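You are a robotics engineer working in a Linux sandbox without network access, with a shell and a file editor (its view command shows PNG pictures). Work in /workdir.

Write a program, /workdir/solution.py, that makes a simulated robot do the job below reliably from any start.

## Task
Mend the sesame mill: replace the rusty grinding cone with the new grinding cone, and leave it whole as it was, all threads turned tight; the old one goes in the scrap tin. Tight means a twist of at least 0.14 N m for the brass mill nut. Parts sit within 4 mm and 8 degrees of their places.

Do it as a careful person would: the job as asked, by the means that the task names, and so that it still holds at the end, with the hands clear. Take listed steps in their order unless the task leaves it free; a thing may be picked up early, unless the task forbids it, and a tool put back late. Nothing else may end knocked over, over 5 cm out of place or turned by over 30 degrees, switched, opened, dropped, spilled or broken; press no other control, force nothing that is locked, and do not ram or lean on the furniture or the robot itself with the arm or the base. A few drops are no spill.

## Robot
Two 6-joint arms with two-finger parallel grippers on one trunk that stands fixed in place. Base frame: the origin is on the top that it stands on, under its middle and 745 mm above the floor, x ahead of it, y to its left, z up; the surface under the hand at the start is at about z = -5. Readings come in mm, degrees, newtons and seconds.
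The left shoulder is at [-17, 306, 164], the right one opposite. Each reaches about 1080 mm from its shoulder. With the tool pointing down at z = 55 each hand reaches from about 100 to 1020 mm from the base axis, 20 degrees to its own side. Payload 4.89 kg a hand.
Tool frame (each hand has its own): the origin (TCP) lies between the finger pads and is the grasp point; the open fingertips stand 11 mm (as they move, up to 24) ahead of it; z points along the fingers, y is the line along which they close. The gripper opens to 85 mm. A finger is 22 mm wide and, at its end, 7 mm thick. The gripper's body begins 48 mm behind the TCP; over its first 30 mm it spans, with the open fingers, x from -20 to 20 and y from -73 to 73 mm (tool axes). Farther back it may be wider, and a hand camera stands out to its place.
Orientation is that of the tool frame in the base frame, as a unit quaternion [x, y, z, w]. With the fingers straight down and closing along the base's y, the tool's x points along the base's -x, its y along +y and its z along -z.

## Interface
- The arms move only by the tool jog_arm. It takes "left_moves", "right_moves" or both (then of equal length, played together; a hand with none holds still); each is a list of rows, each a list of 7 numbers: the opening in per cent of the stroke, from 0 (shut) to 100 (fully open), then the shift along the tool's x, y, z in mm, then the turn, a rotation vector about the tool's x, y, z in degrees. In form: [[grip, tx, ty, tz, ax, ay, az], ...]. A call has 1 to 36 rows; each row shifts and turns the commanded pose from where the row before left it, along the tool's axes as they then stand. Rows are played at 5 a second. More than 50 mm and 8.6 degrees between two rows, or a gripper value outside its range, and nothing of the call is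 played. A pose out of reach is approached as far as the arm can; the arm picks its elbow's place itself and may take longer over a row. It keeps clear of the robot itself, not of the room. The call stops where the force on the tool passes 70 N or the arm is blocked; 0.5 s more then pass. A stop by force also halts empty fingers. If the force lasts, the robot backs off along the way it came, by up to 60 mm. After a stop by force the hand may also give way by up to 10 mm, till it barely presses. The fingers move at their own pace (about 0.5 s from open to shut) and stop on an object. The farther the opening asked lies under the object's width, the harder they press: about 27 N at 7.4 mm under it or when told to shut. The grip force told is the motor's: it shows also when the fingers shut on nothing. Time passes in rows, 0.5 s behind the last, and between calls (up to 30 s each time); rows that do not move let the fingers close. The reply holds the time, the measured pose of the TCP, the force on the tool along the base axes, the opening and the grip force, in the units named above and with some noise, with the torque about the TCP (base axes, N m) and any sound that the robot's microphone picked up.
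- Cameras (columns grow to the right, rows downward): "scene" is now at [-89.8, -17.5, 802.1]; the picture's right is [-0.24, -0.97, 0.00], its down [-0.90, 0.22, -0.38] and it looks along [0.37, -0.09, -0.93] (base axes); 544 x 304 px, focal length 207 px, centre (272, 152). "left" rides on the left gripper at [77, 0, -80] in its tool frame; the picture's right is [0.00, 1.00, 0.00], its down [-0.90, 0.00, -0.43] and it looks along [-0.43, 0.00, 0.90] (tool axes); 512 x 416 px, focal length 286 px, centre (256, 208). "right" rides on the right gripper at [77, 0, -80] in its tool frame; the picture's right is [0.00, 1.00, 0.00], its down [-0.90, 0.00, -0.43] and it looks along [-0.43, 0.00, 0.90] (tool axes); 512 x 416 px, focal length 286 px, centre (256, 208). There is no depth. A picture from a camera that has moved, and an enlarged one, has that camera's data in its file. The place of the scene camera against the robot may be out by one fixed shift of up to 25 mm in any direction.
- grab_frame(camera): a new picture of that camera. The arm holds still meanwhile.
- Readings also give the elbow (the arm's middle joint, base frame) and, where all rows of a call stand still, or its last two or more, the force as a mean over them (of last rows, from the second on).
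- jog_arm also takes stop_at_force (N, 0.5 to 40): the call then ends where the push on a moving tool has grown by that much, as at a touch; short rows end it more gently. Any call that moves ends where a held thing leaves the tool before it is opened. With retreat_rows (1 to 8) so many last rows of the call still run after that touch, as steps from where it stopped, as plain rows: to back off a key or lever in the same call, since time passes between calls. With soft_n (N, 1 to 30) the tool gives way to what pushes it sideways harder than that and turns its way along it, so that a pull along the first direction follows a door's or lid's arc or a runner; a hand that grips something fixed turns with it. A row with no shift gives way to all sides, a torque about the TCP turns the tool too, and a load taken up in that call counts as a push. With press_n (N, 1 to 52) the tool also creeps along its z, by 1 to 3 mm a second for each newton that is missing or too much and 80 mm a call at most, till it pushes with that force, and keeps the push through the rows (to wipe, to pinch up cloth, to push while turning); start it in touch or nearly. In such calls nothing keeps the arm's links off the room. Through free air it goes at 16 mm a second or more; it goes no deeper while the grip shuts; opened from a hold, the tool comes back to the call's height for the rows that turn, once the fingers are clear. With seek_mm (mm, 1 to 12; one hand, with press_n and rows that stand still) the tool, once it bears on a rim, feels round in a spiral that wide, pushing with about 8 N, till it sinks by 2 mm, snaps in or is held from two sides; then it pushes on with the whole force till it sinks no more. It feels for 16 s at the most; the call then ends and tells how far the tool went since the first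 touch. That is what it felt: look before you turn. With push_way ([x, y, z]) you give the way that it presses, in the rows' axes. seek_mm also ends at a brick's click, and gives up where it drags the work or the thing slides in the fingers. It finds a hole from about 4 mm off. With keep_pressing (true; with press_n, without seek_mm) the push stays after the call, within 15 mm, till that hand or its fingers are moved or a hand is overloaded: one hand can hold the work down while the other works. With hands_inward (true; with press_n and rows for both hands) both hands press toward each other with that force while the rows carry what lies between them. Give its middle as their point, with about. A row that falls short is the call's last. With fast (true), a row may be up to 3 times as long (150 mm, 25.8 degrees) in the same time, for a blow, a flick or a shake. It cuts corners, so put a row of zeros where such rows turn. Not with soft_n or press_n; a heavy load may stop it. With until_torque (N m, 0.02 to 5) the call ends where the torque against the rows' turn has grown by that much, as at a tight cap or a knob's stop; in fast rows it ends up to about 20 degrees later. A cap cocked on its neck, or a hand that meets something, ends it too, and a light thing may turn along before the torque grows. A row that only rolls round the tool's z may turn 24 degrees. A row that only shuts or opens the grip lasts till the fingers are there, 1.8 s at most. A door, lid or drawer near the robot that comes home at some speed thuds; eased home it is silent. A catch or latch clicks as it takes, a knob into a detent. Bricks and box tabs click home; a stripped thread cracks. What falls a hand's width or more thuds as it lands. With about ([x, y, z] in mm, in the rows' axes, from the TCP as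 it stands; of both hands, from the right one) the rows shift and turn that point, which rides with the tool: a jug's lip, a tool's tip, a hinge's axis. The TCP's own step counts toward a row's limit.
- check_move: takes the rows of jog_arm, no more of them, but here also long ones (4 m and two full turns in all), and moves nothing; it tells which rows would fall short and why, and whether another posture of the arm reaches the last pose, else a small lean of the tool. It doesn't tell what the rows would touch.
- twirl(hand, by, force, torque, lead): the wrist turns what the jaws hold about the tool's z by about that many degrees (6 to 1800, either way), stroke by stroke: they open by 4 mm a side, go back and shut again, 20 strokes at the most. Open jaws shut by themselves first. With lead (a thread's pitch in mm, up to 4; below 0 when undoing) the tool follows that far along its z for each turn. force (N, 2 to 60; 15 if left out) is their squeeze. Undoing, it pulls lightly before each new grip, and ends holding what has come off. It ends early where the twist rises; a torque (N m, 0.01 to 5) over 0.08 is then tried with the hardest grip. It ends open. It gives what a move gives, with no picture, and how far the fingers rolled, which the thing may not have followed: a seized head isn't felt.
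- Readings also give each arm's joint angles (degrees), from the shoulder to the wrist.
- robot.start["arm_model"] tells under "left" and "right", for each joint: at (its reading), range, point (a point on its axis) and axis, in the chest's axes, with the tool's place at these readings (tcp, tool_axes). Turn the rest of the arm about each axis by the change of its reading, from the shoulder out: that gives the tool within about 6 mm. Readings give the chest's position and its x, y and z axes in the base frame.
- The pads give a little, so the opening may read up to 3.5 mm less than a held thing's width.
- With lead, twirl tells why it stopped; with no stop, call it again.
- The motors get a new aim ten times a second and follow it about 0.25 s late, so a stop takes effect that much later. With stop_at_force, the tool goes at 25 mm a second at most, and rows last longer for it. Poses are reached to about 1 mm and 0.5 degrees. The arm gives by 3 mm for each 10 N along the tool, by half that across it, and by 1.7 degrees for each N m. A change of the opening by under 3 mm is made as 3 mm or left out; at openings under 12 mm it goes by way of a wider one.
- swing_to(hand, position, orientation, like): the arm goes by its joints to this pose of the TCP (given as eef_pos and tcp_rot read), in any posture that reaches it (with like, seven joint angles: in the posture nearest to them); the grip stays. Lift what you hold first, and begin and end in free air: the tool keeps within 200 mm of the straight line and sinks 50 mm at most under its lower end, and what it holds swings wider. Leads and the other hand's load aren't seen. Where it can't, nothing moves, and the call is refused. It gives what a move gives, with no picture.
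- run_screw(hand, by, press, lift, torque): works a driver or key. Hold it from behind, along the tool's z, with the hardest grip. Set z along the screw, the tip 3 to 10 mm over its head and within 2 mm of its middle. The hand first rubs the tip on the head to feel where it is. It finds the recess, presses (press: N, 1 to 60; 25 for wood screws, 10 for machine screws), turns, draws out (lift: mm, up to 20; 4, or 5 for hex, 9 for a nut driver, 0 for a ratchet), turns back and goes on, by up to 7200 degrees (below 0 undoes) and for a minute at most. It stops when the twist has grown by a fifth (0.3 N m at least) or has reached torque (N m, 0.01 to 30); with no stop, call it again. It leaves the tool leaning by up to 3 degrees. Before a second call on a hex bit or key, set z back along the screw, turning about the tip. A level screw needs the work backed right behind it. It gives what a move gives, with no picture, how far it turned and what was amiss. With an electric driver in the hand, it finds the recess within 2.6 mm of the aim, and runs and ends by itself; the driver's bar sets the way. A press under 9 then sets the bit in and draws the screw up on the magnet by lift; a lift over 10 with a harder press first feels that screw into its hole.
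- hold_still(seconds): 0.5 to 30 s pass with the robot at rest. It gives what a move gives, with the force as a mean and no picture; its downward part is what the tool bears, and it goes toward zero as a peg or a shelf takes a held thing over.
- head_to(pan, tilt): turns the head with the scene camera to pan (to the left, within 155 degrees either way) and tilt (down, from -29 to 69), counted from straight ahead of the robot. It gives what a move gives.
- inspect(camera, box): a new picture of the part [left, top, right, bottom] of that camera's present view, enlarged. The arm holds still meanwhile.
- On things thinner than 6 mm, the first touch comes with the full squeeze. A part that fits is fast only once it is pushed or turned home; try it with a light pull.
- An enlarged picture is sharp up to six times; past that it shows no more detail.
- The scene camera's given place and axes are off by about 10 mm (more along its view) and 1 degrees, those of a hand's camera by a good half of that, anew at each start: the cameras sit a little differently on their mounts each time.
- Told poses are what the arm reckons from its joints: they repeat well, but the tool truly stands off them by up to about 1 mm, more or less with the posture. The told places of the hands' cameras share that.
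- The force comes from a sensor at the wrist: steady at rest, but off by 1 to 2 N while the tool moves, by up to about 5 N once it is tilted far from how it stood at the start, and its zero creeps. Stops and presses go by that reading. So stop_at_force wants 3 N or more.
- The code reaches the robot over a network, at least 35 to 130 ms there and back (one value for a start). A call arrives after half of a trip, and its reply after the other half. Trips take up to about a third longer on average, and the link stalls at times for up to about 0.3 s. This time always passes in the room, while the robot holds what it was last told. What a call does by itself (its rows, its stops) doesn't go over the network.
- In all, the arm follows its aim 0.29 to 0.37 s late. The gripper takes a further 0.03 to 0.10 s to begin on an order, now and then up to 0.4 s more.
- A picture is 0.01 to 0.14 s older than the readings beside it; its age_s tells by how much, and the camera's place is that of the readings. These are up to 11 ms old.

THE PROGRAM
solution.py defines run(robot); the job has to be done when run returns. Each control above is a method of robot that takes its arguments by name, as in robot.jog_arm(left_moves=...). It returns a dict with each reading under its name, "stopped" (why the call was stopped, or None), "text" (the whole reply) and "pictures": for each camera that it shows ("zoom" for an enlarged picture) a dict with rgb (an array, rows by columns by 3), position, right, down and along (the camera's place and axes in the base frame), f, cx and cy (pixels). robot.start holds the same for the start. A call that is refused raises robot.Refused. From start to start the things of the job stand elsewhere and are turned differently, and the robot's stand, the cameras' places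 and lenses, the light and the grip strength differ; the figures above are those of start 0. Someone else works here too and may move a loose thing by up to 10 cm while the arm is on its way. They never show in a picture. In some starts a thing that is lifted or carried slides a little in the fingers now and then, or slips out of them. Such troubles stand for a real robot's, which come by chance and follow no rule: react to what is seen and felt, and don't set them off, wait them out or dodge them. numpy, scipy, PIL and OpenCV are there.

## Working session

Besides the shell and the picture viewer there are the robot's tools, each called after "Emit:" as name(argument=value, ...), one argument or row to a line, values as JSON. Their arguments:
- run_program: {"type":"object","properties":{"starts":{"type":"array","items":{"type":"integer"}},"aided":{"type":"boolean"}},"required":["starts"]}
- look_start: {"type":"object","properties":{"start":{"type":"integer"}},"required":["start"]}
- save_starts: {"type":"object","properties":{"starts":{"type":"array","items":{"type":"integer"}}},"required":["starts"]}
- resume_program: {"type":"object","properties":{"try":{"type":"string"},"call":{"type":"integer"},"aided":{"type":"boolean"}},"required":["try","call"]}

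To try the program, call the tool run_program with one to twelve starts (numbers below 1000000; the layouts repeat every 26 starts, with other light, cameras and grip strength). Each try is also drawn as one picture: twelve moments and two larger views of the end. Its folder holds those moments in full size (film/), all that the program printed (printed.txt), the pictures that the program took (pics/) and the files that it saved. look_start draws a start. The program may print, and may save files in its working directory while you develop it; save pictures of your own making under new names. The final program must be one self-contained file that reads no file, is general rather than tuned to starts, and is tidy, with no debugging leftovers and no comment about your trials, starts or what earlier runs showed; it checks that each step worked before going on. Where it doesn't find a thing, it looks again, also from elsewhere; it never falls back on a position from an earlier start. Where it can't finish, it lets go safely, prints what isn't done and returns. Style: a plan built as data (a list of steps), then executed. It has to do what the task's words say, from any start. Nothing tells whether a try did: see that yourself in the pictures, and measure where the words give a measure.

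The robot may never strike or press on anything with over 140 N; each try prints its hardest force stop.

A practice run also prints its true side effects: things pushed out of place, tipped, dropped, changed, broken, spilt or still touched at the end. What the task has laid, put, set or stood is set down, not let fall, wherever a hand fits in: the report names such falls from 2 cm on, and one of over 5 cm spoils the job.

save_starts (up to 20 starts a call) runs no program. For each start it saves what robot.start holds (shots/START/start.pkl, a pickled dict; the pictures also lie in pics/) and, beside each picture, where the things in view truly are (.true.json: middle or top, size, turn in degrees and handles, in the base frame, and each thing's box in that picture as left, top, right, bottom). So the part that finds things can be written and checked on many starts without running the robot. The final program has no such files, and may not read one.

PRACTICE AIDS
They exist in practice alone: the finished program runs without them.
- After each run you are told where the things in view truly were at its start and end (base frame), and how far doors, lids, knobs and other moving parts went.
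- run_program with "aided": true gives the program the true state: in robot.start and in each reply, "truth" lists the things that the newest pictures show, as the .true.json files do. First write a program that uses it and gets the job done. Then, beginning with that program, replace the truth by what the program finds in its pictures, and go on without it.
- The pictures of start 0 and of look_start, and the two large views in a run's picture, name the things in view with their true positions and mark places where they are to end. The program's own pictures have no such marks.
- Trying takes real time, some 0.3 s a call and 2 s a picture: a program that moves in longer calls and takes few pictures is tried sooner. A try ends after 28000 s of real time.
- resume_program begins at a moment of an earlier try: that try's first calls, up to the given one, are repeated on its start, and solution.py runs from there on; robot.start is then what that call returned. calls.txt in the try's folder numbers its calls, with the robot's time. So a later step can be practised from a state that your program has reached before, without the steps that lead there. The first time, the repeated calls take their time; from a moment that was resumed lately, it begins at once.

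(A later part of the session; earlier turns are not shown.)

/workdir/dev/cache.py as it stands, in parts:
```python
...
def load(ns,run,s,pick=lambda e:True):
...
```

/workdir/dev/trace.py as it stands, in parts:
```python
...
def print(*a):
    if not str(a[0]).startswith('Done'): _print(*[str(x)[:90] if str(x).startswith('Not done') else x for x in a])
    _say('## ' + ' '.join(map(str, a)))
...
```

Emit:
run_program(
  starts=[31,69,147,200,201,202,203,204,205,206,207,208],
  aided=true,
)

```text
start 31: the program ran to its end; ended at 623 s after 351 calls; force stops 0; side effects: none; picture: runs/026_start31/film.png
truly, at the start (base frame, mm): sesame mill middle [206.0, 41.0, 94.0], turned -72.0 degrees; new grinding cone middle [351.0, -100.0, 45.0], turned -176.0 degrees; mill crank middle [220.0, 0.0, 183.0], turned -72.0 degrees; brass mill nut middle [206.0, 41.0, 187.0], turned -72.0 degrees; rusty grinding cone middle [206.0, 41.0, 128.0], turned -72.0 degrees; scrap tin top [132.0, -185.0, -1.0], turned -102.0 degrees; sesame mill leaflet middle [450.0, 271.0, 128.0], turned -94.0 degrees
truly, at the end (base frame, mm): sesame mill middle [206.0, 41.0, 94.0], turned -72.0 degrees; new grinding cone middle [206.0, 41.0, 128.0], turned -162.0 degrees; mill crank middle [220.0, 0.0, 183.0], turned -72.0 degrees; brass mill nut middle [206.0, 41.0, 187.0], turned -141.0 degrees; rusty grinding cone middle [134.0, -198.0, 49.0], turned -103.0 degrees; scrap tin top [132.0, -185.0, -1.0], turned -102.0 degrees; scrap tin middle [132.0, -185.0, 10.0], turned -102.0 degrees
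The nut is tight: 0.25 N m.
calls 351 cpu 87

start 69: the program ran to its end; ended at 334 s after 169 calls; force stops 0; side effects: none; picture: runs/026_start69/film.png
truly, at the start (base frame, mm): sesame mill middle [197.0, 113.0, 95.0], turned -30.0 degrees; new grinding cone middle [98.0, -64.0, 15.0], turned 130.0 degrees; mill crank middle [234.0, 90.0, 184.0], turned -32.0 degrees; brass mill nut middle [197.0, 113.0, 188.0], turned -28.0 degrees; rusty grinding cone middle [197.0, 114.0, 129.0], turned -32.0 degrees; scrap tin top [150.0, -190.0, 0.0], turned -107.0 degrees; sesame mill leaflet middle [456.0, 259.0, 128.0], turned -95.0 degrees
truly, at the end (base frame, mm): sesame mill middle [197.0, 114.0, 95.0], turned -30.0 degrees; new grinding cone middle [271.0, -86.0, 46.0], turned 60.0 degrees; mill crank middle [234.0, 91.0, 184.0], turned -32.0 degrees; brass mill nut middle [195.0, 116.0, 198.0], turned 0.0 degrees; rusty grinding cone middle [197.0, 114.0, 129.0], turned -32.0 degrees; scrap tin top [150.0, -190.0, 0.0], turned -107.0 degrees; scrap tin middle [150.0, -190.0, 11.0], turned -107.0 degrees; sesame mill leaflet middle [456.0, 259.0, 128.0], turned -95.0 degrees
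Setback: the hand has no room to take the new cone.
Setback: stopped in row 5 (left hand): the held thing left the tool; the commanded pose is now the measured one.
Setback: the hand has no room to take the nut.
Setback: the hand has no room to take the nut.
Setback: the hand has no room to take the nut.
Setback: the hand has no room to take the nut.
Setback: the hand has no room to take the nut.
Setback: the hand has no room to take the nut.
Not done: unscrew the nut and lay it aside; lift off the crank and lay it aside; put the r
calls 169 cpu 86

start 147: the program ran to its end; ended at 242 s after 104 calls; force stops 0; side effects: none; picture: runs/026_start147/film.png
truly, at the start (base frame, mm): sesame mill middle [248.0, 49.0, 93.0], turned -51.0 degrees; new grinding cone middle [103.0, -73.0, 12.0], turned -107.0 degrees; mill crank middle [271.0, 12.0, 181.0], turned -58.0 degrees; brass mill nut middle [248.0, 49.0, 185.0], turned -51.0 degrees; rusty grinding cone middle [248.0, 48.0, 126.0], turned -58.0 degrees; scrap tin top [150.0, -190.0, -3.0], turned -107.0 degrees; sesame mill leaflet middle [473.0, 253.0, 126.0], turned -87.0 degrees
truly, at the end (base frame, mm): sesame mill middle [248.0, 49.0, 93.0], turned -51.0 degrees; new grinding cone middle [558.0, -83.0, 12.0], turned -68.0 degrees; mill crank middle [271.0, 12.0, 181.0], turned -58.0 degrees; brass mill nut middle [248.0, 49.0, 185.0], turned -51.0 degrees; rusty grinding cone middle [248.0, 48.0, 126.0], turned -58.0 degrees; scrap tin top [150.0, -191.0, -3.0], turned -106.0 degrees; sesame mill leaflet middle [473.0, 253.0, 126.0], turned -87.0 degrees; shed crock middle [473.0, -462.0, 69.0], turned -96.0 degrees
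Setback: stopped in row 4 (left hand): the held thing left the tool; the commanded pose is now the measured one.
Setback: stopped in row 1 (left hand): the held thing left the tool; the commanded pose is now the measured one.
Setback: stopped in row 1 (left hand): the held thing left the tool; the commanded pose is now the measured one.
Setback: stopped in row 25 (left hand): the held thing left the tool; the commanded pose is now the measured one.
Setback: stopped in row 12 (left hand): the arm was blocked (hand on something outside); the commanded pose is now the measured one.
Setback: stopped in row 8 (left hand): the arm was blocked (hand on something outside); the commanded pose is now the measured one.
Setback: stopped in row 2 (left hand): the arm was blocked; the commanded pose is now the measured one.
Not done: have the new cone standing ready; unscrew the nut and lay it aside; lift off the
calls 104 cpu 103

start 200: the program ran to its end; ended at 575 s after 322 calls; force stops 0; side effects: none; picture: runs/026_start200/film.png
truly, at the start (base frame, mm): sesame mill middle [221.0, 100.0, 95.0], turned -42.0 degrees; new grinding cone middle [230.0, -133.0, 46.0], turned 147.0 degrees; mill crank middle [253.0, 71.0, 183.0], turned -42.0 degrees; brass mill nut middle [221.0, 100.0, 188.0], turned -42.0 degrees; rusty grinding cone middle [221.0, 100.0, 129.0], turned -42.0 degrees; scrap tin top [188.0, -275.0, 0.0], turned -79.0 degrees; sesame mill leaflet middle [539.0, 247.0, 128.0], turned -95.0 degrees
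truly, at the end (base frame, mm): sesame mill middle [221.0, 100.0, 95.0], turned -42.0 degrees; new grinding cone middle [221.0, 100.0, 129.0], turned 137.0 degrees; mill crank middle [253.0, 70.0, 183.0], turned -43.0 degrees; brass mill nut middle [221.0, 100.0, 188.0], turned -16.0 degrees; rusty grinding cone middle [191.0, -262.0, 50.0], turned -79.0 degrees; scrap tin top [188.0, -275.0, 0.0], turned -79.0 degrees; scrap tin middle [188.0, -275.0, 11.0], turned -79.0 degrees
The nut is tight: 0.24 N m.
calls 322 cpu 92

start 201: the program ran to its end; ended at 728 s after 404 calls; force stops 0; side effects: none; picture: runs/026_start201/film.png
truly, at the start (base frame, mm): sesame mill middle [197.0, 173.0, 91.0], turned -107.0 degrees; new grinding cone middle [367.0, -109.0, 42.0], turned 111.0 degrees; mill crank middle [185.0, 132.0, 180.0], turned -107.0 degrees; brass mill nut middle [197.0, 173.0, 184.0], turned -107.0 degrees; rusty grinding cone middle [197.0, 173.0, 125.0], turned -107.0 degrees; scrap tin top [78.0, -154.0, -4.0], turned -68.0 degrees; sesame mill leaflet middle [458.0, 269.0, 125.0], turned -73.0 degrees
truly, at the end (base frame, mm): sesame mill middle [197.0, 173.0, 91.0], turned -107.0 degrees; new grinding cone middle [197.0, 173.0, 125.0], turned 163.0 degrees; mill crank middle [185.0, 132.0, 180.0], turned -107.0 degrees; brass mill nut middle [197.0, 173.0, 184.0], turned -100.0 degrees; rusty grinding cone middle [78.0, -141.0, 46.0], turned -68.0 degrees; scrap tin top [78.0, -154.0, -4.0], turned -68.0 degrees; scrap tin middle [78.0, -154.0, 7.0], turned -68.0 degrees
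The nut is tight: 0.25 N m.
Setback: the hand has no room to take the rusty cone.
Setback: the hand has no room to take the rusty cone.
Setback: the hand has no room to take the rusty cone.
calls 404 cpu 164

start 202: the program ran to its end; ended at 625 s after 340 calls; force stops 0; side effects: none; picture: runs/026_start202/film.png
truly, at the start (base frame, mm): sesame mill middle [203.0, 141.0, 98.0], turned -73.0 degrees; new grinding cone middle [272.0, -17.0, 49.0], turned 125.0 degrees; mill crank middle [216.0, 99.0, 187.0], turned -73.0 degrees; brass mill nut middle [203.0, 141.0, 191.0], turned -73.0 degrees; rusty grinding cone middle [203.0, 141.0, 132.0], turned -73.0 degrees; scrap tin top [150.0, -84.0, 3.0], turned -90.0 degrees; sesame mill leaflet middle [446.0, 400.0, 132.0], turned -99.0 degrees
truly, at the end (base frame, mm): sesame mill middle [203.0, 141.0, 98.0], turned -73.0 degrees; new grinding cone middle [204.0, 140.0, 132.0], turned 108.0 degrees; mill crank middle [217.0, 99.0, 187.0], turned -72.0 degrees; brass mill nut middle [203.0, 141.0, 191.0], turned -74.0 degrees; rusty grinding cone middle [155.0, -96.0, 53.0], turned -91.0 degrees; scrap tin top [150.0, -84.0, 3.0], turned -90.0 degrees; scrap tin middle [150.0, -84.0, 14.0], turned -90.0 degrees
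The nut is tight: 0.23 N m.
calls 340 cpu 86

start 203: the program ran to its end; ended at 725 s after 396 calls; force stops 0; side effects: none; picture: runs/026_start203/film.png
truly, at the start (base frame, mm): sesame mill middle [184.0, 54.0, 98.0], turned -136.0 degrees; new grinding cone middle [220.0, -111.0, 49.0], turned 106.0 degrees; mill crank middle [153.0, 24.0, 187.0], turned -136.0 degrees; brass mill nut middle [184.0, 54.0, 191.0], turned -136.0 degrees; rusty grinding cone middle [184.0, 54.0, 132.0], turned -136.0 degrees; scrap tin top [85.0, -220.0, 3.0], turned -113.0 degrees; shed crock middle [557.0, -460.0, 75.0], turned -91.0 degrees
truly, at the end (base frame, mm): sesame mill middle [184.0, 54.0, 98.0], turned -136.0 degrees; new grinding cone middle [184.0, 55.0, 132.0], turned 133.0 degrees; mill crank middle [153.0, 24.0, 187.0], turned -137.0 degrees; brass mill nut middle [184.0, 54.0, 191.0], turned -124.0 degrees; rusty grinding cone middle [84.0, -206.0, 53.0], turned -173.0 degrees; scrap tin top [85.0, -220.0, 3.0], turned -113.0 degrees; scrap tin middle [85.0, -220.0, 14.0], turned -113.0 degrees
Setback: stopped in row 4 (left hand): the held thing left the tool; the commanded pose is now the measured one.
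Setback: stopped in row 4 (left hand): the held thing left the tool; the commanded pose is now the measured one.
Setback: the fingers did not close on the crank as they should.
The nut is tight: 0.25 N m.
calls 396 cpu 158

start 204: the program ran to its end; ended at 672 s after 345 calls; force stops 0; side effects: none; picture: runs/026_start204/film.png
truly, at the start (base frame, mm): sesame mill middle [146.0, 156.0, 90.0], turned -72.0 degrees; new grinding cone middle [100.0, -195.0, 41.0], turned -120.0 degrees; mill crank middle [159.0, 114.0, 179.0], turned -72.0 degrees; brass mill nut middle [146.0, 156.0, 183.0], turned -72.0 degrees; rusty grinding cone middle [146.0, 155.0, 124.0], turned -72.0 degrees; scrap tin top [180.0, -67.0, -5.0], turned -25.0 degrees; sesame mill leaflet middle [391.0, 354.0, 124.0], turned -98.0 degrees
truly, at the end (base frame, mm): sesame mill middle [146.0, 156.0, 90.0], turned -72.0 degrees; new grinding cone middle [146.0, 156.0, 124.0], turned -72.0 degrees; mill crank middle [159.0, 114.0, 179.0], turned -71.0 degrees; brass mill nut middle [146.0, 156.0, 183.0], turned -71.0 degrees; rusty grinding cone middle [192.0, -68.0, 45.0], turned -85.0 degrees; scrap tin top [180.0, -67.0, -5.0], turned -25.0 degrees; scrap tin middle [180.0, -67.0, 6.0], turned -25.0 degrees
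The nut is tight: 0.25 N m.
calls 345 cpu 146

start 205: the program ran to its end; ended at 612 s after 319 calls; force stops 0; side effects: none; picture: runs/026_start205/film.png
truly, at the start (base frame, mm): sesame mill middle [185.0, 116.0, 99.0], turned -156.0 degrees; new grinding cone middle [204.0, -74.0, 49.0], turned -92.0 degrees; mill crank middle [145.0, 99.0, 187.0], turned -156.0 degrees; brass mill nut middle [185.0, 116.0, 191.0], turned -156.0 degrees; rusty grinding cone middle [185.0, 116.0, 133.0], turned -156.0 degrees; scrap tin top [79.0, -206.0, 3.0], turned -118.0 degrees; sesame mill leaflet middle [504.0, 324.0, 132.0], turned -103.0 degrees
truly, at the end (base frame, mm): sesame mill middle [185.0, 117.0, 99.0], turned -156.0 degrees; new grinding cone middle [185.0, 116.0, 133.0], turned -66.0 degrees; mill crank middle [145.0, 98.0, 187.0], turned -156.0 degrees; brass mill nut middle [185.0, 117.0, 191.0], turned -139.0 degrees; rusty grinding cone middle [89.0, -198.0, 53.0], turned -178.0 degrees; scrap tin top [79.0, -206.0, 3.0], turned -118.0 degrees; scrap tin middle [79.0, -206.0, 14.0], turned -118.0 degrees
The nut is tight: 0.23 N m.
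calls 319 cpu 86

start 206: the program ran to its end; ended at 582 s after 325 calls; force stops 0; side effects: none; picture: runs/026_start206/film.png
truly, at the start (base frame, mm): sesame mill middle [200.0, 25.0, 96.0], turned -99.0 degrees; new grinding cone middle [353.0, -165.0, 46.0], turned 79.0 degrees; mill crank middle [193.0, -19.0, 184.0], turned -99.0 degrees; brass mill nut middle [200.0, 25.0, 188.0], turned -99.0 degrees; rusty grinding cone middle [200.0, 24.0, 129.0], turned -99.0 degrees; scrap tin top [54.0, -221.0, 0.0], turned -80.0 degrees; shed crock middle [572.0, -458.0, 72.0], turned -87.0 degrees
truly, at the end (base frame, mm): sesame mill middle [200.0, 25.0, 96.0], turned -98.0 degrees; new grinding cone middle [200.0, 24.0, 129.0], turned 81.0 degrees; mill crank middle [194.0, -19.0, 184.0], turned -99.0 degrees; brass mill nut middle [200.0, 25.0, 188.0], turned -81.0 degrees; rusty grinding cone middle [61.0, -232.0, 50.0], turned -110.0 degrees; scrap tin top [54.0, -221.0, 0.0], turned -80.0 degrees; scrap tin middle [54.0, -221.0, 11.0], turned -80.0 degrees
The nut is tight: 0.22 N m.
calls 325 cpu 85

start 207: the program ran to its end; ended at 649 s after 346 calls; force stops 0; side effects: none; picture: runs/026_start207/film.png
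truly, at the start (base frame, mm): sesame mill middle [176.0, 100.0, 94.0], turned -154.0 degrees; new grinding cone middle [313.0, -91.0, 45.0], turned -122.0 degrees; mill crank middle [137.0, 81.0, 183.0], turned -154.0 degrees; brass mill nut middle [176.0, 100.0, 187.0], turned -154.0 degrees; rusty grinding cone middle [176.0, 100.0, 128.0], turned -154.0 degrees; scrap tin top [163.0, -219.0, -1.0], turned -86.0 degrees; sesame mill leaflet middle [504.0, 274.0, 128.0], turned -91.0 degrees; shed crock middle [599.0, -419.0, 71.0], turned -85.0 degrees
truly, at the end (base frame, mm): sesame mill middle [177.0, 100.0, 94.0], turned -154.0 degrees; new grinding cone middle [177.0, 100.0, 128.0], turned -155.0 degrees; mill crank middle [138.0, 81.0, 183.0], turned -155.0 degrees; brass mill nut middle [177.0, 100.0, 187.0], turned -153.0 degrees; rusty grinding cone middle [170.0, -230.0, 49.0], turned -175.0 degrees; scrap tin top [163.0, -219.0, -1.0], turned -86.0 degrees; scrap tin middle [163.0, -219.0, 10.0], turned -86.0 degrees
Setback: the fingers did not close on the nut as they should.
The nut is tight: 0.22 N m.
calls 346 cpu 100

start 208: the program ran to its end; ended at 318 s after 296 calls; force stops 0; side effects: none; picture: runs/026_start208/film.png
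truly, at the start (base frame, mm): sesame mill middle [168.0, 1456.0, 98.0], turned -91.0 degrees; new grinding cone middle [389.0, 1381.0, 48.0], turned 110.0 degrees; mill crank middle [167.0, 1413.0, 186.0], turned -91.0 degrees; rusty grinding cone middle [168.0, 1456.0, 132.0], turned -91.0 degrees; scrap tin top [117.0, 1172.0, 2.0], turned -127.0 degrees; seeder cover middle [308.0, 85.0, 11.0], turned -90.0 degrees; bean seeder leaflet middle [561.0, -172.0, 131.0], turned -90.0 degrees; seeder drum middle [272.0, -170.0, 26.0], turned -90.0 degrees; radish seed tin middle [635.0, 408.0, 53.0], turned -90.0 degrees
truly, at the end (base frame, mm): sesame mill middle [168.0, 1456.0, 98.0], turned -91.0 degrees; new grinding cone middle [389.0, 1381.0, 48.0], turned 110.0 degrees; mill crank middle [167.0, 1413.0, 186.0], turned -91.0 degrees; scrap tin top [117.0, 1172.0, 2.0], turned -127.0 degrees; seeder cover middle [308.0, 85.0, 11.0], turned -90.0 degrees; bean seeder leaflet middle [561.0, -172.0, 131.0], turned -90.0 degrees; seed roller middle [163.0, 11.0, 11.0], turned -90.0 degrees; seeder drum middle [272.0, -170.0, 26.0], turned -90.0 degrees; seed brush middle [164.0, 97.0, 11.0], turned -90.0 degrees; radish seed tin middle [635.0, 408.0, 53.0], turned -90.0 degrees
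Setback: the mill is nowhere to be seen.
Setback: the mill is nowhere to be seen.
Setback: the mill is nowhere to be seen.
Setback: the mill is nowhere to be seen.
Setback: the mill is nowhere to be seen.
Setback: the mill is nowhere to be seen.
Setback: the mill is nowhere to be seen.
Not done: find the mill and the scrap tin; measure the mill; have the new cone standing re
calls 296 cpu 166
```

```bash
cd /workdir && cat dev/lg.sh; dev/lg.sh 026 201 "Setback|Done" 40 160; grep -n "Setback" runs/026_start69/log.txt | head -3 | cut -c1-200
```

```text
#!/bin/bash
# lg.sh RUN START FROM-regex [lines]
sed -n "/$3/,\$p" /workdir/runs/$(printf %03d $1)_start$2/log.txt | grep -v "^  match\|^  confirm\|^> confirm\| inspect \|choose_grasp" | sed -E "s/measure\((\w+), ([a-z ]+), .*, ([0-9]+)\) =/measure \1 \2 r\3/; s/jog_ //; s/'stop_at_force': 10.0/S/; s/^ +/ /; s/(travel\(\([^)]*\)).*/\1/; s/; the commanded pose.*//; s/, /,/g" | cut -c1-${5:-170} | head -${4:-50}
105:## Setback: the hand has no room to take the new cone.
318:## Setback: stopped in row 5 (left hand): the held thing left the tool; the commanded pose is now the measured one.
393:## Setback: the hand has no room to take the nut.sed: can't read /workdir/runs/022_start201/log.txt: No such file or directory
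```

Emit:
save_starts(
  starts=[78,104,130,156,182,208,234,260,286,312],
)

```text
shots/78: start.pkl, pics/000_scene.true.json, pics/000_right.true.json, pics/000_left.true.json
shots/104: start.pkl, pics/000_scene.true.json, pics/000_right.true.json, pics/000_left.true.json
shots/130: start.pkl, pics/000_scene.true.json, pics/000_right.true.json, pics/000_left.true.json
shots/156: start.pkl, pics/000_scene.true.json, pics/000_right.true.json, pics/000_left.true.json
shots/182: start.pkl, pics/000_scene.true.json, pics/000_right.true.json, pics/000_left.true.json
shots/208: start.pkl, pics/000_scene.true.json, pics/000_right.true.json, pics/000_left.true.json
shots/234: start.pkl, pics/000_scene.true.json, pics/000_right.true.json, pics/000_left.true.json
shots/260: start.pkl, pics/000_scene.true.json, pics/000_right.true.json, pics/000_left.true.json
shots/286: start.pkl, pics/000_scene.true.json, pics/000_right.true.json, pics/000_left.true.json
shots/312: start.pkl, pics/000_scene.true.json, pics/000_right.true.json, pics/000_left.true.json
```

```bash
cd /workdir && python - <<'EOF'
import json,glob
for s in [0,26,52,78,104,130,156,182,208,234,260,286,312]:
    T={}
    for f in glob.glob(f'shots/{s}/pics/*.true.json'):
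        d=json.load(open(f)); d=d if isinstance(d,list) else d.get('things',d)
        for t in d: T[t['name']]=t.get('centre',t.get('top'))
    print(s,{k[:12]:[int(x) for x in v] for k,v in T.items() if any(w in k for w in('sesame mill','scrap','seeder drum'))})
EOF
dev/lg.sh 26 201 "Setback|Done" 5 160; grep -n "^##" runs/026_start201/log.txt | cut -c1-150
```

```text
0 {'sesame mill': [238, -258, 95], 'scrap tin': [290, 25, -1]}
26 {'sesame mill': [168, 1456, 98], 'scrap tin': [117, 1172, 2], 'seeder drum': [272, -170, 26]}
52 {'sesame mill': [238, -258, 93], 'scrap tin': [290, 25, -3]}
78 {'sesame mill': [238, -258, 95], 'scrap tin': [290, 25, 0]}
104 {'sesame mill': [168, 1456, 97], 'scrap tin': [117, 1172, 1]}
130 {'sesame mill': [238, -258, 91], 'scrap tin': [290, 25, 7]}
156 {'sesame mill': [168, 1456, 96], 'scrap tin': [117, 1172, 1]}
182 {'sesame mill': [168, 1456, 97], 'scrap tin': [117, 1172, 2]}
208 {'sesame mill': [168, 1456, 98], 'scrap tin': [117, 1172, 2], 'seeder drum': [272, -170, 26]}
234 {'sesame mill': [238, -258, 90], 'scrap tin': [290, 25, 5]}
260 {'sesame mill': [238, -258, 96], 'scrap tin': [290, 25, 11]}
286 {'sesame mill': [168, 1456, 99], 'scrap tin': [117, 1172, 3]}
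312 {'sesame mill': [238, -258, 94], 'scrap tin': [290, 25, -1]}
65:## Done: find the mill and the scrap tin.
103:## Done: measure the mill.
114:## Done: have the new cone standing ready.
250:## Done: unscrew the nut and lay it aside.
307:## Done: lift off the crank and lay it aside.
371:## Done: put the rusty cone in the scrap tin.
460:## Done: fit the new cone.
537:## Done: fit the crank.
605:## Done: set the nut on the spindle.
736:## The nut is tight: 0.25 N m.
737:## Done: turn the nut tight.
836:## Setback: the hand has no room to take the rusty cone.
891:## Setback: the hand has no room to take the rusty cone.
906:## Setback: the hand has no room to take the rusty cone.
929:## Done: see that the rusty cone is still in the scrap tin.
932:## Done: take the hand away.
933:## calls 404 cpu 164
```

View /workdir/runs/026_start208/film.png

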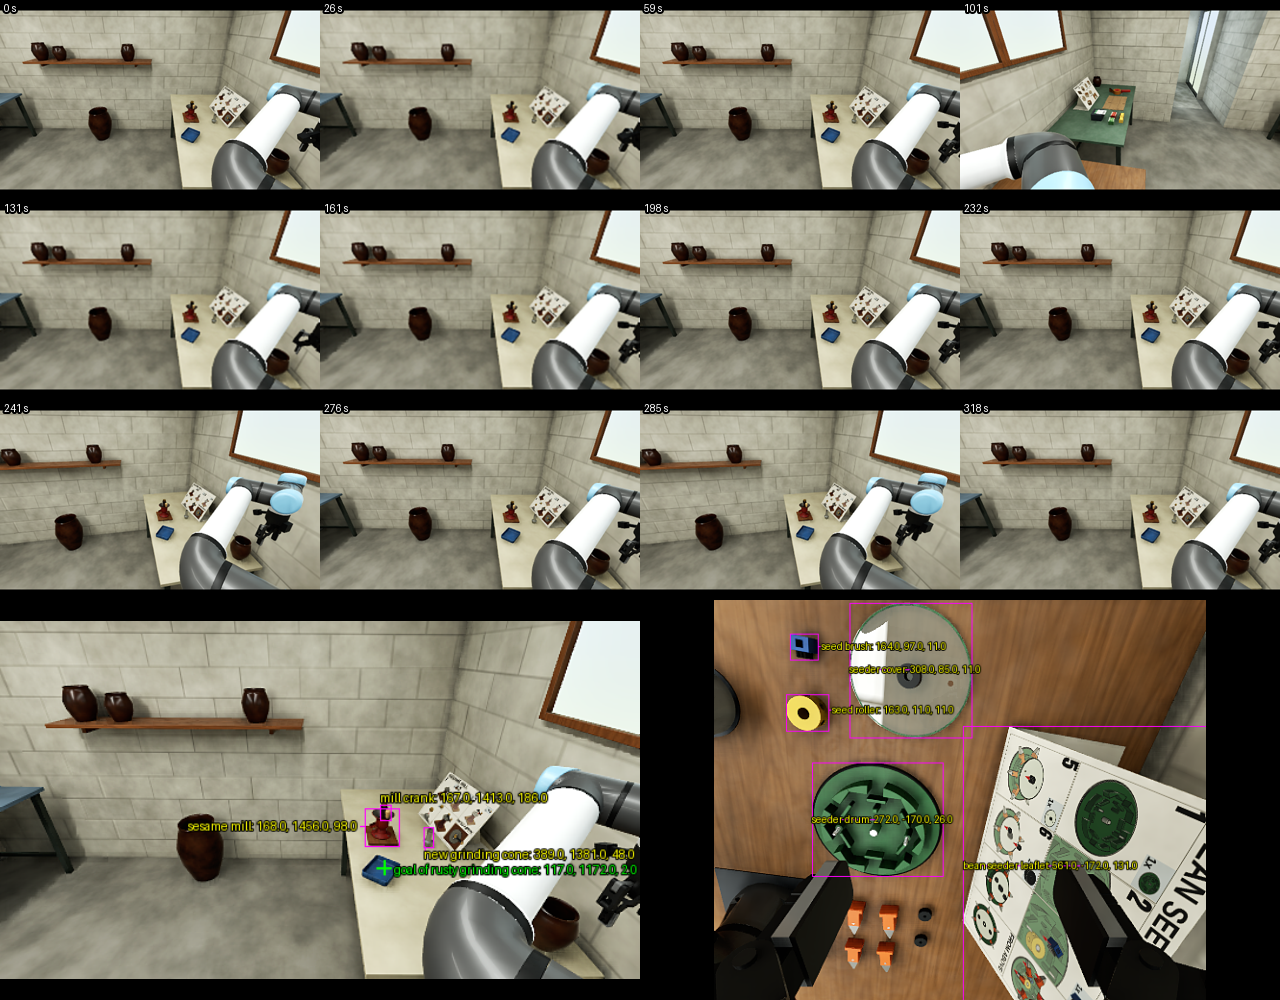

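```bash
cd /workdir && dev/lg.sh 26 201 "Done: turn the nut" 70 190
```

```text
## Done: turn the nut tight.
> find(rusty cone)
 measure scene rusty cone r35 [(82.02 -142.76 -4.03 y17.4 t0.0),0.63]
 spot(scene,rusty cone) = (82.02 -142.76 -4.03 y17.4 t0.0)
 measure scene rusty cone r35 [(81.96 -142.73 -4.03 y17.8 t0.0),0.64]
 spot(scene,rusty cone) = (81.96 -142.73 -4.03 y17.8 t0.0)
> travel((200.00 0.00 300.00 y-96.0 t180.0)
 #344 t593.7 r6 g54  [199.2,0.5,300.1] F[-0.2,0.2,0.0] M[-0.03,0.0,-0.01] w46.0 f0.1 r-29.6  
 #345 grab_frame {'camera': 'right'} 
 spot(right,rusty cone) = None
 measure scene rusty cone r35 [(81.67 -142.60 -4.03 y19.6 t0.0),0.63]
 spot(scene,rusty cone) = (81.67 -142.60 -4.03 y19.6 t0.0)
> travel((400.00 -200.00 300.00 y-136.4 t180.0)
 #351 t601.6 r8 g54  [398.3,-201.1,301.1] F[-0.7,0.8,-0.3] M[-0.12,-0.06,-0.01] w46.0 f0.0 r-29.9  
 #352 grab_frame {'camera': 'right'} 
 measure right rusty cone r35 [None,0.21]
 spot(right,rusty cone) = None
> travel((0.00 200.00 300.00 y-66.9 t180.0)
 #354 t608.5 r15 g54  [1.0,202.1,298.8] F[0.3,0.1,0.2] M[-0.01,0.05,-0.02] w46.0 f0.2 r-29.6  
 #355 grab_frame {'camera': 'right'} 
 measure right rusty cone r35 [None,0.28]
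 spot(right,rusty cone) = None
> travel((400.00 0.00 300.00 y-113.3 t180.0)
 #357 t614.2 r12 g54  [400.5,-0.9,299.6] F[-0.6,0.5,0.3] M[-0.09,-0.07,-0.01] w46.0 f0.1 r-30.0  
 #358 grab_frame {'camera': 'right'} 
 measure right rusty cone r35 [None,0.36]
 measure right rusty cone r35 [None,0.33]
 spot(right,rusty cone) = None
 measure scene rusty cone r35 [(81.68 -142.73 -4.03 y23.7 t0.0),0.60]
 spot(scene,rusty cone) = (81.68 -142.73 -4.03 y23.7 t0.0)
> travel((200.00 200.00 300.00 y-84.9 t180.0)
 #366 t628.4 r8 g54  [200.4,200.7,299.4] F[0.0,0.2,0.3] M[-0.02,0.01,-0.01] w46.0 f0.0 r-29.8  
 #367 grab_frame {'camera': 'right'} 
 measure right rusty cone r35 [(248.59 97.66 36.36 y54.2 t97.8),0.42]
 measure right rusty cone r35 [None,0.25]
 measure right rusty cone r35 [None,0.41]
 spot(right,rusty cone) = (248.59 97.66 36.36 y54.2 t97.8)
> take(rusty cone,in the scrap tin)
> reach_for(rusty cone,in the scrap tin)
## Setback: the hand has no room to take the rusty cone.
> recover()
> travel((197.57 174.15 323.97 y147.7 t180.0)
 #371 t641.8 r19 g72  [278.2,-286.3,451.1] F[-0.7,1.2,0.1] M[-0.18,-0.07,-0.02] w61.2 f0.1 r-29.8  
 #372 t645.5 l15 g100  [198.5,173.3,324.3] F[-1.0,0.1,1.2] M[-0.01,-0.13,0.01] w85.2 f0.1 r-0.3  
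> travel((151.27 139.23 264.67 y99.6 t158.0)
 #374 t650.8 l20 g100  [151.4,139.4,265.1] F[-0.4,0.3,1.5] M[-0.06,0.02,-0.02] w85.2 f0.0 r-18.1  
> travel((256.83 165.93 263.85 y-173.3 t157.2)
 #376 t656.4 l21 g100  [256.2,165.7,263.7] F[-0.6,-1.4,0.9] M[0.18,-0.14,-0.11] w85.2 f0.1 r27.7  
> travel((193.92 173.16 250.24 y-78.0 t180.0)
 #378 t661.5 l19 g100  [193.9,172.7,250.4] F[-0.7,-0.1,0.4] M[0.04,-0.11,-0.01] w85.2 f0.0 r135.0  
> travel((198.89 172.92 250.33 y-167.4 t180.0)
 #380 t668.4 l28 g100  [199.0,173.0,250.2] F[-0.9,-0.5,1.1] M[0.09,-0.13,0.0] w85.2 f0.1 r44.9  
> travel((197.17 172.55 250.54 y102.3 t180.0)
 #382 t676.4 l33 g100  [196.9,172.8,250.5] F[-1.6,-0.3,1.1] M[0.04,-0.21,-0.01] w85.2 f0.1 r-45.1  
> travel((196.79 174.10 250.34 y12.6 t180.0)
 #384 t684.5 l34 g100  [197.0,174.2,250.1] F[-1.2,0.5,1.2] M[-0.05,-0.17,0.0] w85.2 f0.0 r-134.9  
 calibrate() = None err [-0.62  0.03 -8.61] [-0.75  0.15  0.37] mill (197.92 173.59 -7.72 y-107.0 t0.0)
> travel((201.13 111.85 300.00 y17.9 t180.0)
 #386 t686.9 l4 g100  [201.4,111.6,299.6] F[-0.7,0.1,0.5] M[0.0,-0.09,-0.01] w85.2 f0.1 r-120.0  
 measure left rusty cone r25 [None,0.34]
 #388 grab_frame {'camera': 'left'} 
 measure left rusty cone r35 [(193.39 240.70 42.45 y-110.7 t91.9),0.43]
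 measure left rusty cone r35 [None,0.36]
 spot(left,rusty cone) = (193.39 240.70 42.45 y-110.7 t91.9)
> take(rusty cone,in the scrap tin)
> reach_for(rusty cone,in the scrap tin)
## Setback: the hand has no room to take the rusty cone.
> recover()
 #391 t697.0 l2 g100  [201.4,111.8,299.7] F[-0.7,-0.2,0.6] M[0.03,-0.08,-0.01] w85.2 f0.1 r-120.1  
> travel((241.26 226.35 300.00 y-87.2 t180.0)
```

```bash
cd /workdir && cat dev/trace.py; cat dev/rp.py | head -50; dev/lg.sh 26 69 "Setback: stopped in row 5" 60 190 | cut -c1-170
```

```text
# ---- development only: logging
import pickle as _pk, time as _time, traceback as _tb, zlib as _zl
_LOG = []; np.set_printoptions(suppress=True)
def _f(p):
    if p is None: return 'None'
    return '(%.2f %.2f %.2f y%.1f t%.1f)' % (*p[:3, 3], yaw_of(p), tilt_of(p))
def _fmt(x):
    if isinstance(x, np.ndarray) and x.shape == (4, 4): return _f(x)
    if isinstance(x, (tuple, list)): return '[' + ', '.join(_fmt(y) for y in x[:3]) + (' ..%d' % len(x) if len(x) > 3 else '') + ']' if len(x) <= 3 else '[%s ..%d]' % (_fmt(x[0]), len(x))
    if isinstance(x, (float, np.floating)): return '%.2f' % x
    if isinstance(x, np.ndarray): return str(x.round(1).tolist())[:60]
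    if hasattr(x, 'name'): return x.name
    if isinstance(x, (Bench, View, Shape, Balls)): return '.'
    return str(x)
def _say(s): _LOG.append(s); _OUT.write(s + '\n'); _OUT.flush()
def _trace(name, enter=False):
    fn = globals().get(name)
    if fn is None: return
    def w(*a, **k):
        if enter: _say('> %s(%s)' % (name, ', '.join(_fmt(x) for x in a[1:])))
        r = fn(*a, **k)
        extra = ''
        if name == 'measure_hold': extra = ' hold %s rv %s' % (a[0].hold[:3, 3].round(2), (np.degrees(a[0].hold[:2, 2])).round(2))
        if name == 'calibrate': e = a[0].arm.camera.error; extra = ' err %s %s mill %s' % (e[:3, 3].round(2), rotvec(e).round(2), _f(a[0].mill.pose))
        if not enter or r is not None or extra: _say('  %s(%s) = %s%s' % (name, ', '.join(_fmt(x) for x in a[1:]), _fmt(r), extra))
        return r
    globals()[name] = w
for _n in ('measure', 'match', 'spot', 'measure_hold', 'lower', 'choose_grasp', 'comes_off', 'calibrate'): _trace(_n)
for _n in ('find', 'confirm', 'travel', 'take', 'put', 'reach_for', 'unscrew', 'tighten', 'let_go', 'recover', 'stand_up'): _trace(_n, True)
_print = print
def print(*a):
    if not str(a[0]).startswith('Done'): _print(*[str(x)[:90] if str(x).startswith('Not done') else x for x in a])
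    _say('## ' + ' '.join(map(str, a)))
class _Spy:
    def __init__(s, r): s.r = r; s.Refused = r.Refused; s.start = r.start; s.rec = [('start', {}, s.pack(r.start))]; s.n = 0; s.tr = {}
    def pack(s, rep):
        rep = dict(rep); rep['pictures'] = {k: {**p, 'rgb': cv2.imencode('.png', np.asarray(p['rgb']))[1]} for k, p in rep.get('pictures', {}).items()}; return rep
    def __getattr__(s, name):
        def call(**k):
            s.n += 1
            try: rep = getattr(s.r, name)(**k)
            except s.Refused as e:
                s.rec.append((name, k, str(e))); _say('     #%d %s REFUSED %s' % (s.n, name, e)); raise
            s.rec.append((name, k, s.pack(rep)))
            h = 'left' if 'left_moves' in k or 'left' in (k.get('camera'), k.get('hand')) else 'right'
            rows = k.get(h + '_moves'); o = {a: b for a, b in k.items() if not a.endswith('_moves')}
            note = [l for l in rep['text'].split('\n') if l and not l.startswith(('left_', 'right_', 'time', 'chest', 'head', 'left joints', 'right joints', 'truth', 'hardest', 'stops so')) and name not in ('grab_frame', 'inspect') or 'heard' in l]
            if 'time' not in rep: _say('     #%d %s %s %s' % (s.n, name, o, note or ''))
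            else: _say('     #%d t%.1f %s %s %s %s F%s M%s w%s f%s r%s %s %s' % (s.n, rep['time'], name[:4], h[0] + str(len(rows)) + ' g%.0f' % rows[0][0] if rows else '', o or '', rep.get(h + '_eef_pos'), rep.get(h + '_force'), rep.get(h + '_moment'), rep.get(h + '_grip_width'), rep.get(h + '_finger_force'), rep.get(h + '_joint angles', [0])[-1], 'STOP ' + rep['stopped'] if rep.get('stopped') else '', note or ''))
            t = rep.get('truth')
            for x in (t['things'] if isinstance(t, dict) else t or []):
                d = (x.get('centre', x.get('top')), x.get('yaw'), x.get('tilt'))
                key = x['name'], 'centre' in x, str(x.get('size'))
                if s.tr.get(key) != d: s.tr[key] = d; _say('          TRUE %s %s' % (x['name'], d))
            return rep
        return call
_run = run
def run(robot):
    global _OUT
    _OUT = open('log.txt', 'w'); spy = _Spy(robot); t0 = _time.process_time()
    try: _run(spy)
    except Exception: print(_tb.format_exc())
    finally:
        _pk.dump(spy.rec, open('rec.pkl', 'wb')); print('calls', spy.n, 'cpu %.0f' % (_time.process_time() - t0))
"""offline replay: ns, bench, ev = replay(run_dir, upto, current=False); ev lists (call no, view, shape, poses, args, result) of every match"""
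import sys, pickle, glob, os, cv2, numpy as np, re, io, contextlib
from PIL import Image
def rundir(r,s=None): return sorted(glob.glob(f'/workdir/runs/{int(r):03d}_start{"*" if s is None else s}'))[0]
def unpack(rep):
    rep=dict(rep); rep['pictures']={k:{**p,'rgb':cv2.imdecode(p['rgb'],1)} for k,p in rep['pictures'].items()}; return rep
class End(BaseException): pass
class Fake:
    class Refused(Exception): pass
    def __init__(s,rec,upto): s.rec=rec; s.n=0; s.upto=upto; s.start=unpack(rec[0][2])
    def __getattr__(s,name):
        def call(**k):
            if s.n>=min(s.upto,len(s.rec)-1): raise End()
            s.n+=1; nm,k0,rep=s.rec[s.n]
            if nm!=name: print('diverged at',s.n,nm,name); raise End()
            if isinstance(rep,str): raise s.Refused(rep)
            return unpack(rep)
        return call
def source():
    return '\n\n'.join(re.sub(r'^from [a-z]_\w+ import \*\n\n','',open(f).read()) for f in sorted(glob.glob('/workdir/src/*.py')))
def replay(d,upto=10**9,current=False):
    src=source() if current else open(d+'/solution.py').read().split('# ---- development only')[0]
    ns={'print':lambda *a:None}; exec(compile(src,'sol','exec'),ns); rob=Fake(pickle.load(open(d+'/rec.pkl','rb')),upto); ev=[]; views={}; B=[]
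    m=ns['match']
    def match(view,shape,poses,*a,**k):
        r=m(view,shape,poses,*a,**k); ev.append(dict(n=view.n,view=view,shape=shape,poses=poses,args=a,res=r,err=view.camera.error.copy())); return r
    ns['match']=match; pic=ns['Bench'].picture
    def picture(b,*a,**k):
        if not B: B.append(b)
        v=pic(b,*a,**k); v.n=rob.n; views[rob.n]=v; return v
    ns['Bench'].picture=picture
    try: ns['run'](rob)
    except End: pass
    ns['match']=m
    return ns,B[0],ev,views
def draw(view,items,k=1,text=''):
    im=cv2.resize(view.rgb,None,fx=k,fy=k,interpolation=cv2.INTER_CUBIC if k>1 else cv2.INTER_AREA)
    for j,(shape,pose) in enumerate(items):
        _,px,_=view.outline(shape,pose)
        for u,v in (px+.5)*k-.5: cv2.circle(im,(int(round(u)),int(round(v))),1,[(0,255,0),(255,0,255),(0,255,255),(255,0,0)][j%4],-1)
    cv2.putText(im,text,(5,15),0,.5,(255,0,0),1)
    return im
def drawev(e,k=1,tag=''):
    v=e['view']; old=v.camera.error; v.camera.error=e['err']; im=draw(v,[(e['shape'],e['res'][0])],k,f"{tag}#{e['n']} {e['res'][1]:.2f}"); v.camera.error=old; return im
def sheet(ims,n,path='/tmp/m.png'):
    h=max(i.shape[0] for i in ims); w=max(i.shape[1] for i in ims)
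    W=np.zeros((h*((len(ims)+n-1)//n),w*min(n,len(ims)),3),np.uint8)
    for k,i in enumerate(ims): W[k//n*h:k//n*h+i.shape[0],k%n*w:k%n*w+i.shape[1]]=i
    Image.fromarray(W).save(path)
if __name__=='__main__':
## Setback: stopped in row 5 (left hand): the held thing left the tool
> recover()
 #147 t312.8 l7 g0  [194.7,114.5,337.8] F[0.1,-0.5,-0.6] M[0.09,0.0,0.01] w0.0 f23.7 r155.4  
> take(nut,on the table)
> reach_for(nut,on the table)
> find(nut)
> travel((195.16 114.01 300.00 y-102.5 t180.0)
 #148 t314.9 l6 g0  [195.0,113.7,299.7] F[-0.1,-0.2,0.9] M[0.02,-0.03,0.02] w0.0 f24.5 r120.6  
 measure left nut r4 [None,0.40]
 #150 grab_frame {'camera': 'left'} 
 measure left nut r35 [None,0.00]
 measure left nut r35 [None,0.08]
 measure left nut r35 [None,0.00]
 measure left nut r35 [None,0.15]
 spot(left,nut) = None
 measure scene nut r35 [None,0.41]
 measure scene nut r35 [None,0.16]
 measure scene nut r35 [None,0.34]
 measure scene nut r35 [None,0.34]
 spot(scene,nut) = None
> travel((200.00 0.00 300.00 y-113.9 t180.0)
 #163 t326.5 l4 g0  [199.3,-0.4,299.2] F[0.2,0.4,0.3] M[-0.06,0.03,0.01] w0.0 f24.0 r120.0  
 measure left nut r4 [None,0.00]
 #165 grab_frame {'camera': 'left'} 
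 measure left nut r35 [(270.07 109.12 26.98 y-30.2 t87.3),0.51]
 measure left nut r35 [None,0.36]
 spot(left,nut) = (270.07 109.12 26.98 y-30.2 t87.3)
## Setback: the hand has no room to take the nut.
> recover()
> take(nut,on the table)
> reach_for(nut,on the table)
## Setback: the hand has no room to take the nut.
> recover()
 #168 t331.4 r2 g100  [9.6,-167.5,580.0] F[-1.0,-0.2,-0.2] M[0.03,-0.14,-0.03] w85.2 f0.0 r119.9  
> take(nut,on the table)
> reach_for(nut,on the table)
## Setback: the hand has no room to take the nut.
> recover()
> take(nut,on the table)
> reach_for(nut,on the table)
## Setback: the hand has no room to take the nut.
> recover()
 #169 t333.6 r2 g100  [9.6,-167.5,580.0] F[-1.1,-0.1,-0.3] M[0.02,-0.15,-0.03] w85.2 f0.1 r119.9  
> take(nut,on the table)
> reach_for(nut,on the table)
## Setback: the hand has no room to take the nut.
> recover()
> take(nut,on the table)
> reach_for(nut,on the table)
## Setback: the hand has no room to take the nut.
> recover()
## Not done: unscrew the nut and lay it aside; lift off the crank and lay it aside; put the rusty cone in the scrap tin; fit the new cone; fit the crank; set the nut on t
## calls 169 cpu 86
```

```bash
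cd /workdir && grep -n "TRUE brass" runs/026_start69/log.txt | tail -3; python dev/rp.py old 26 69 149 166 && cp /tmp/m.png /tmp/a.png && python dev/rp.py raw 26 69 150 165 && python -c "
import cv2,numpy as np
a=cv2.imread('/tmp/a.png');b=cv2.imread('/tmp/m.png');print(a.shape,b.shape)
cv2.imwrite('/tmp/m.png',np.vstack([a,cv2.resize(b,a.shape[1::-1])]))"
```

```text
312:          TRUE brass mill nut ([196.0, 114.0, 199.0], 0.0, 0)
315:          TRUE brass mill nut ([196.0, 114.0, 200.0], 0.0, 0)
317:          TRUE brass mill nut ([195.0, 116.0, 198.0], 0.0, 23)
(832, 1536, 3) (416, 1024, 3)
```

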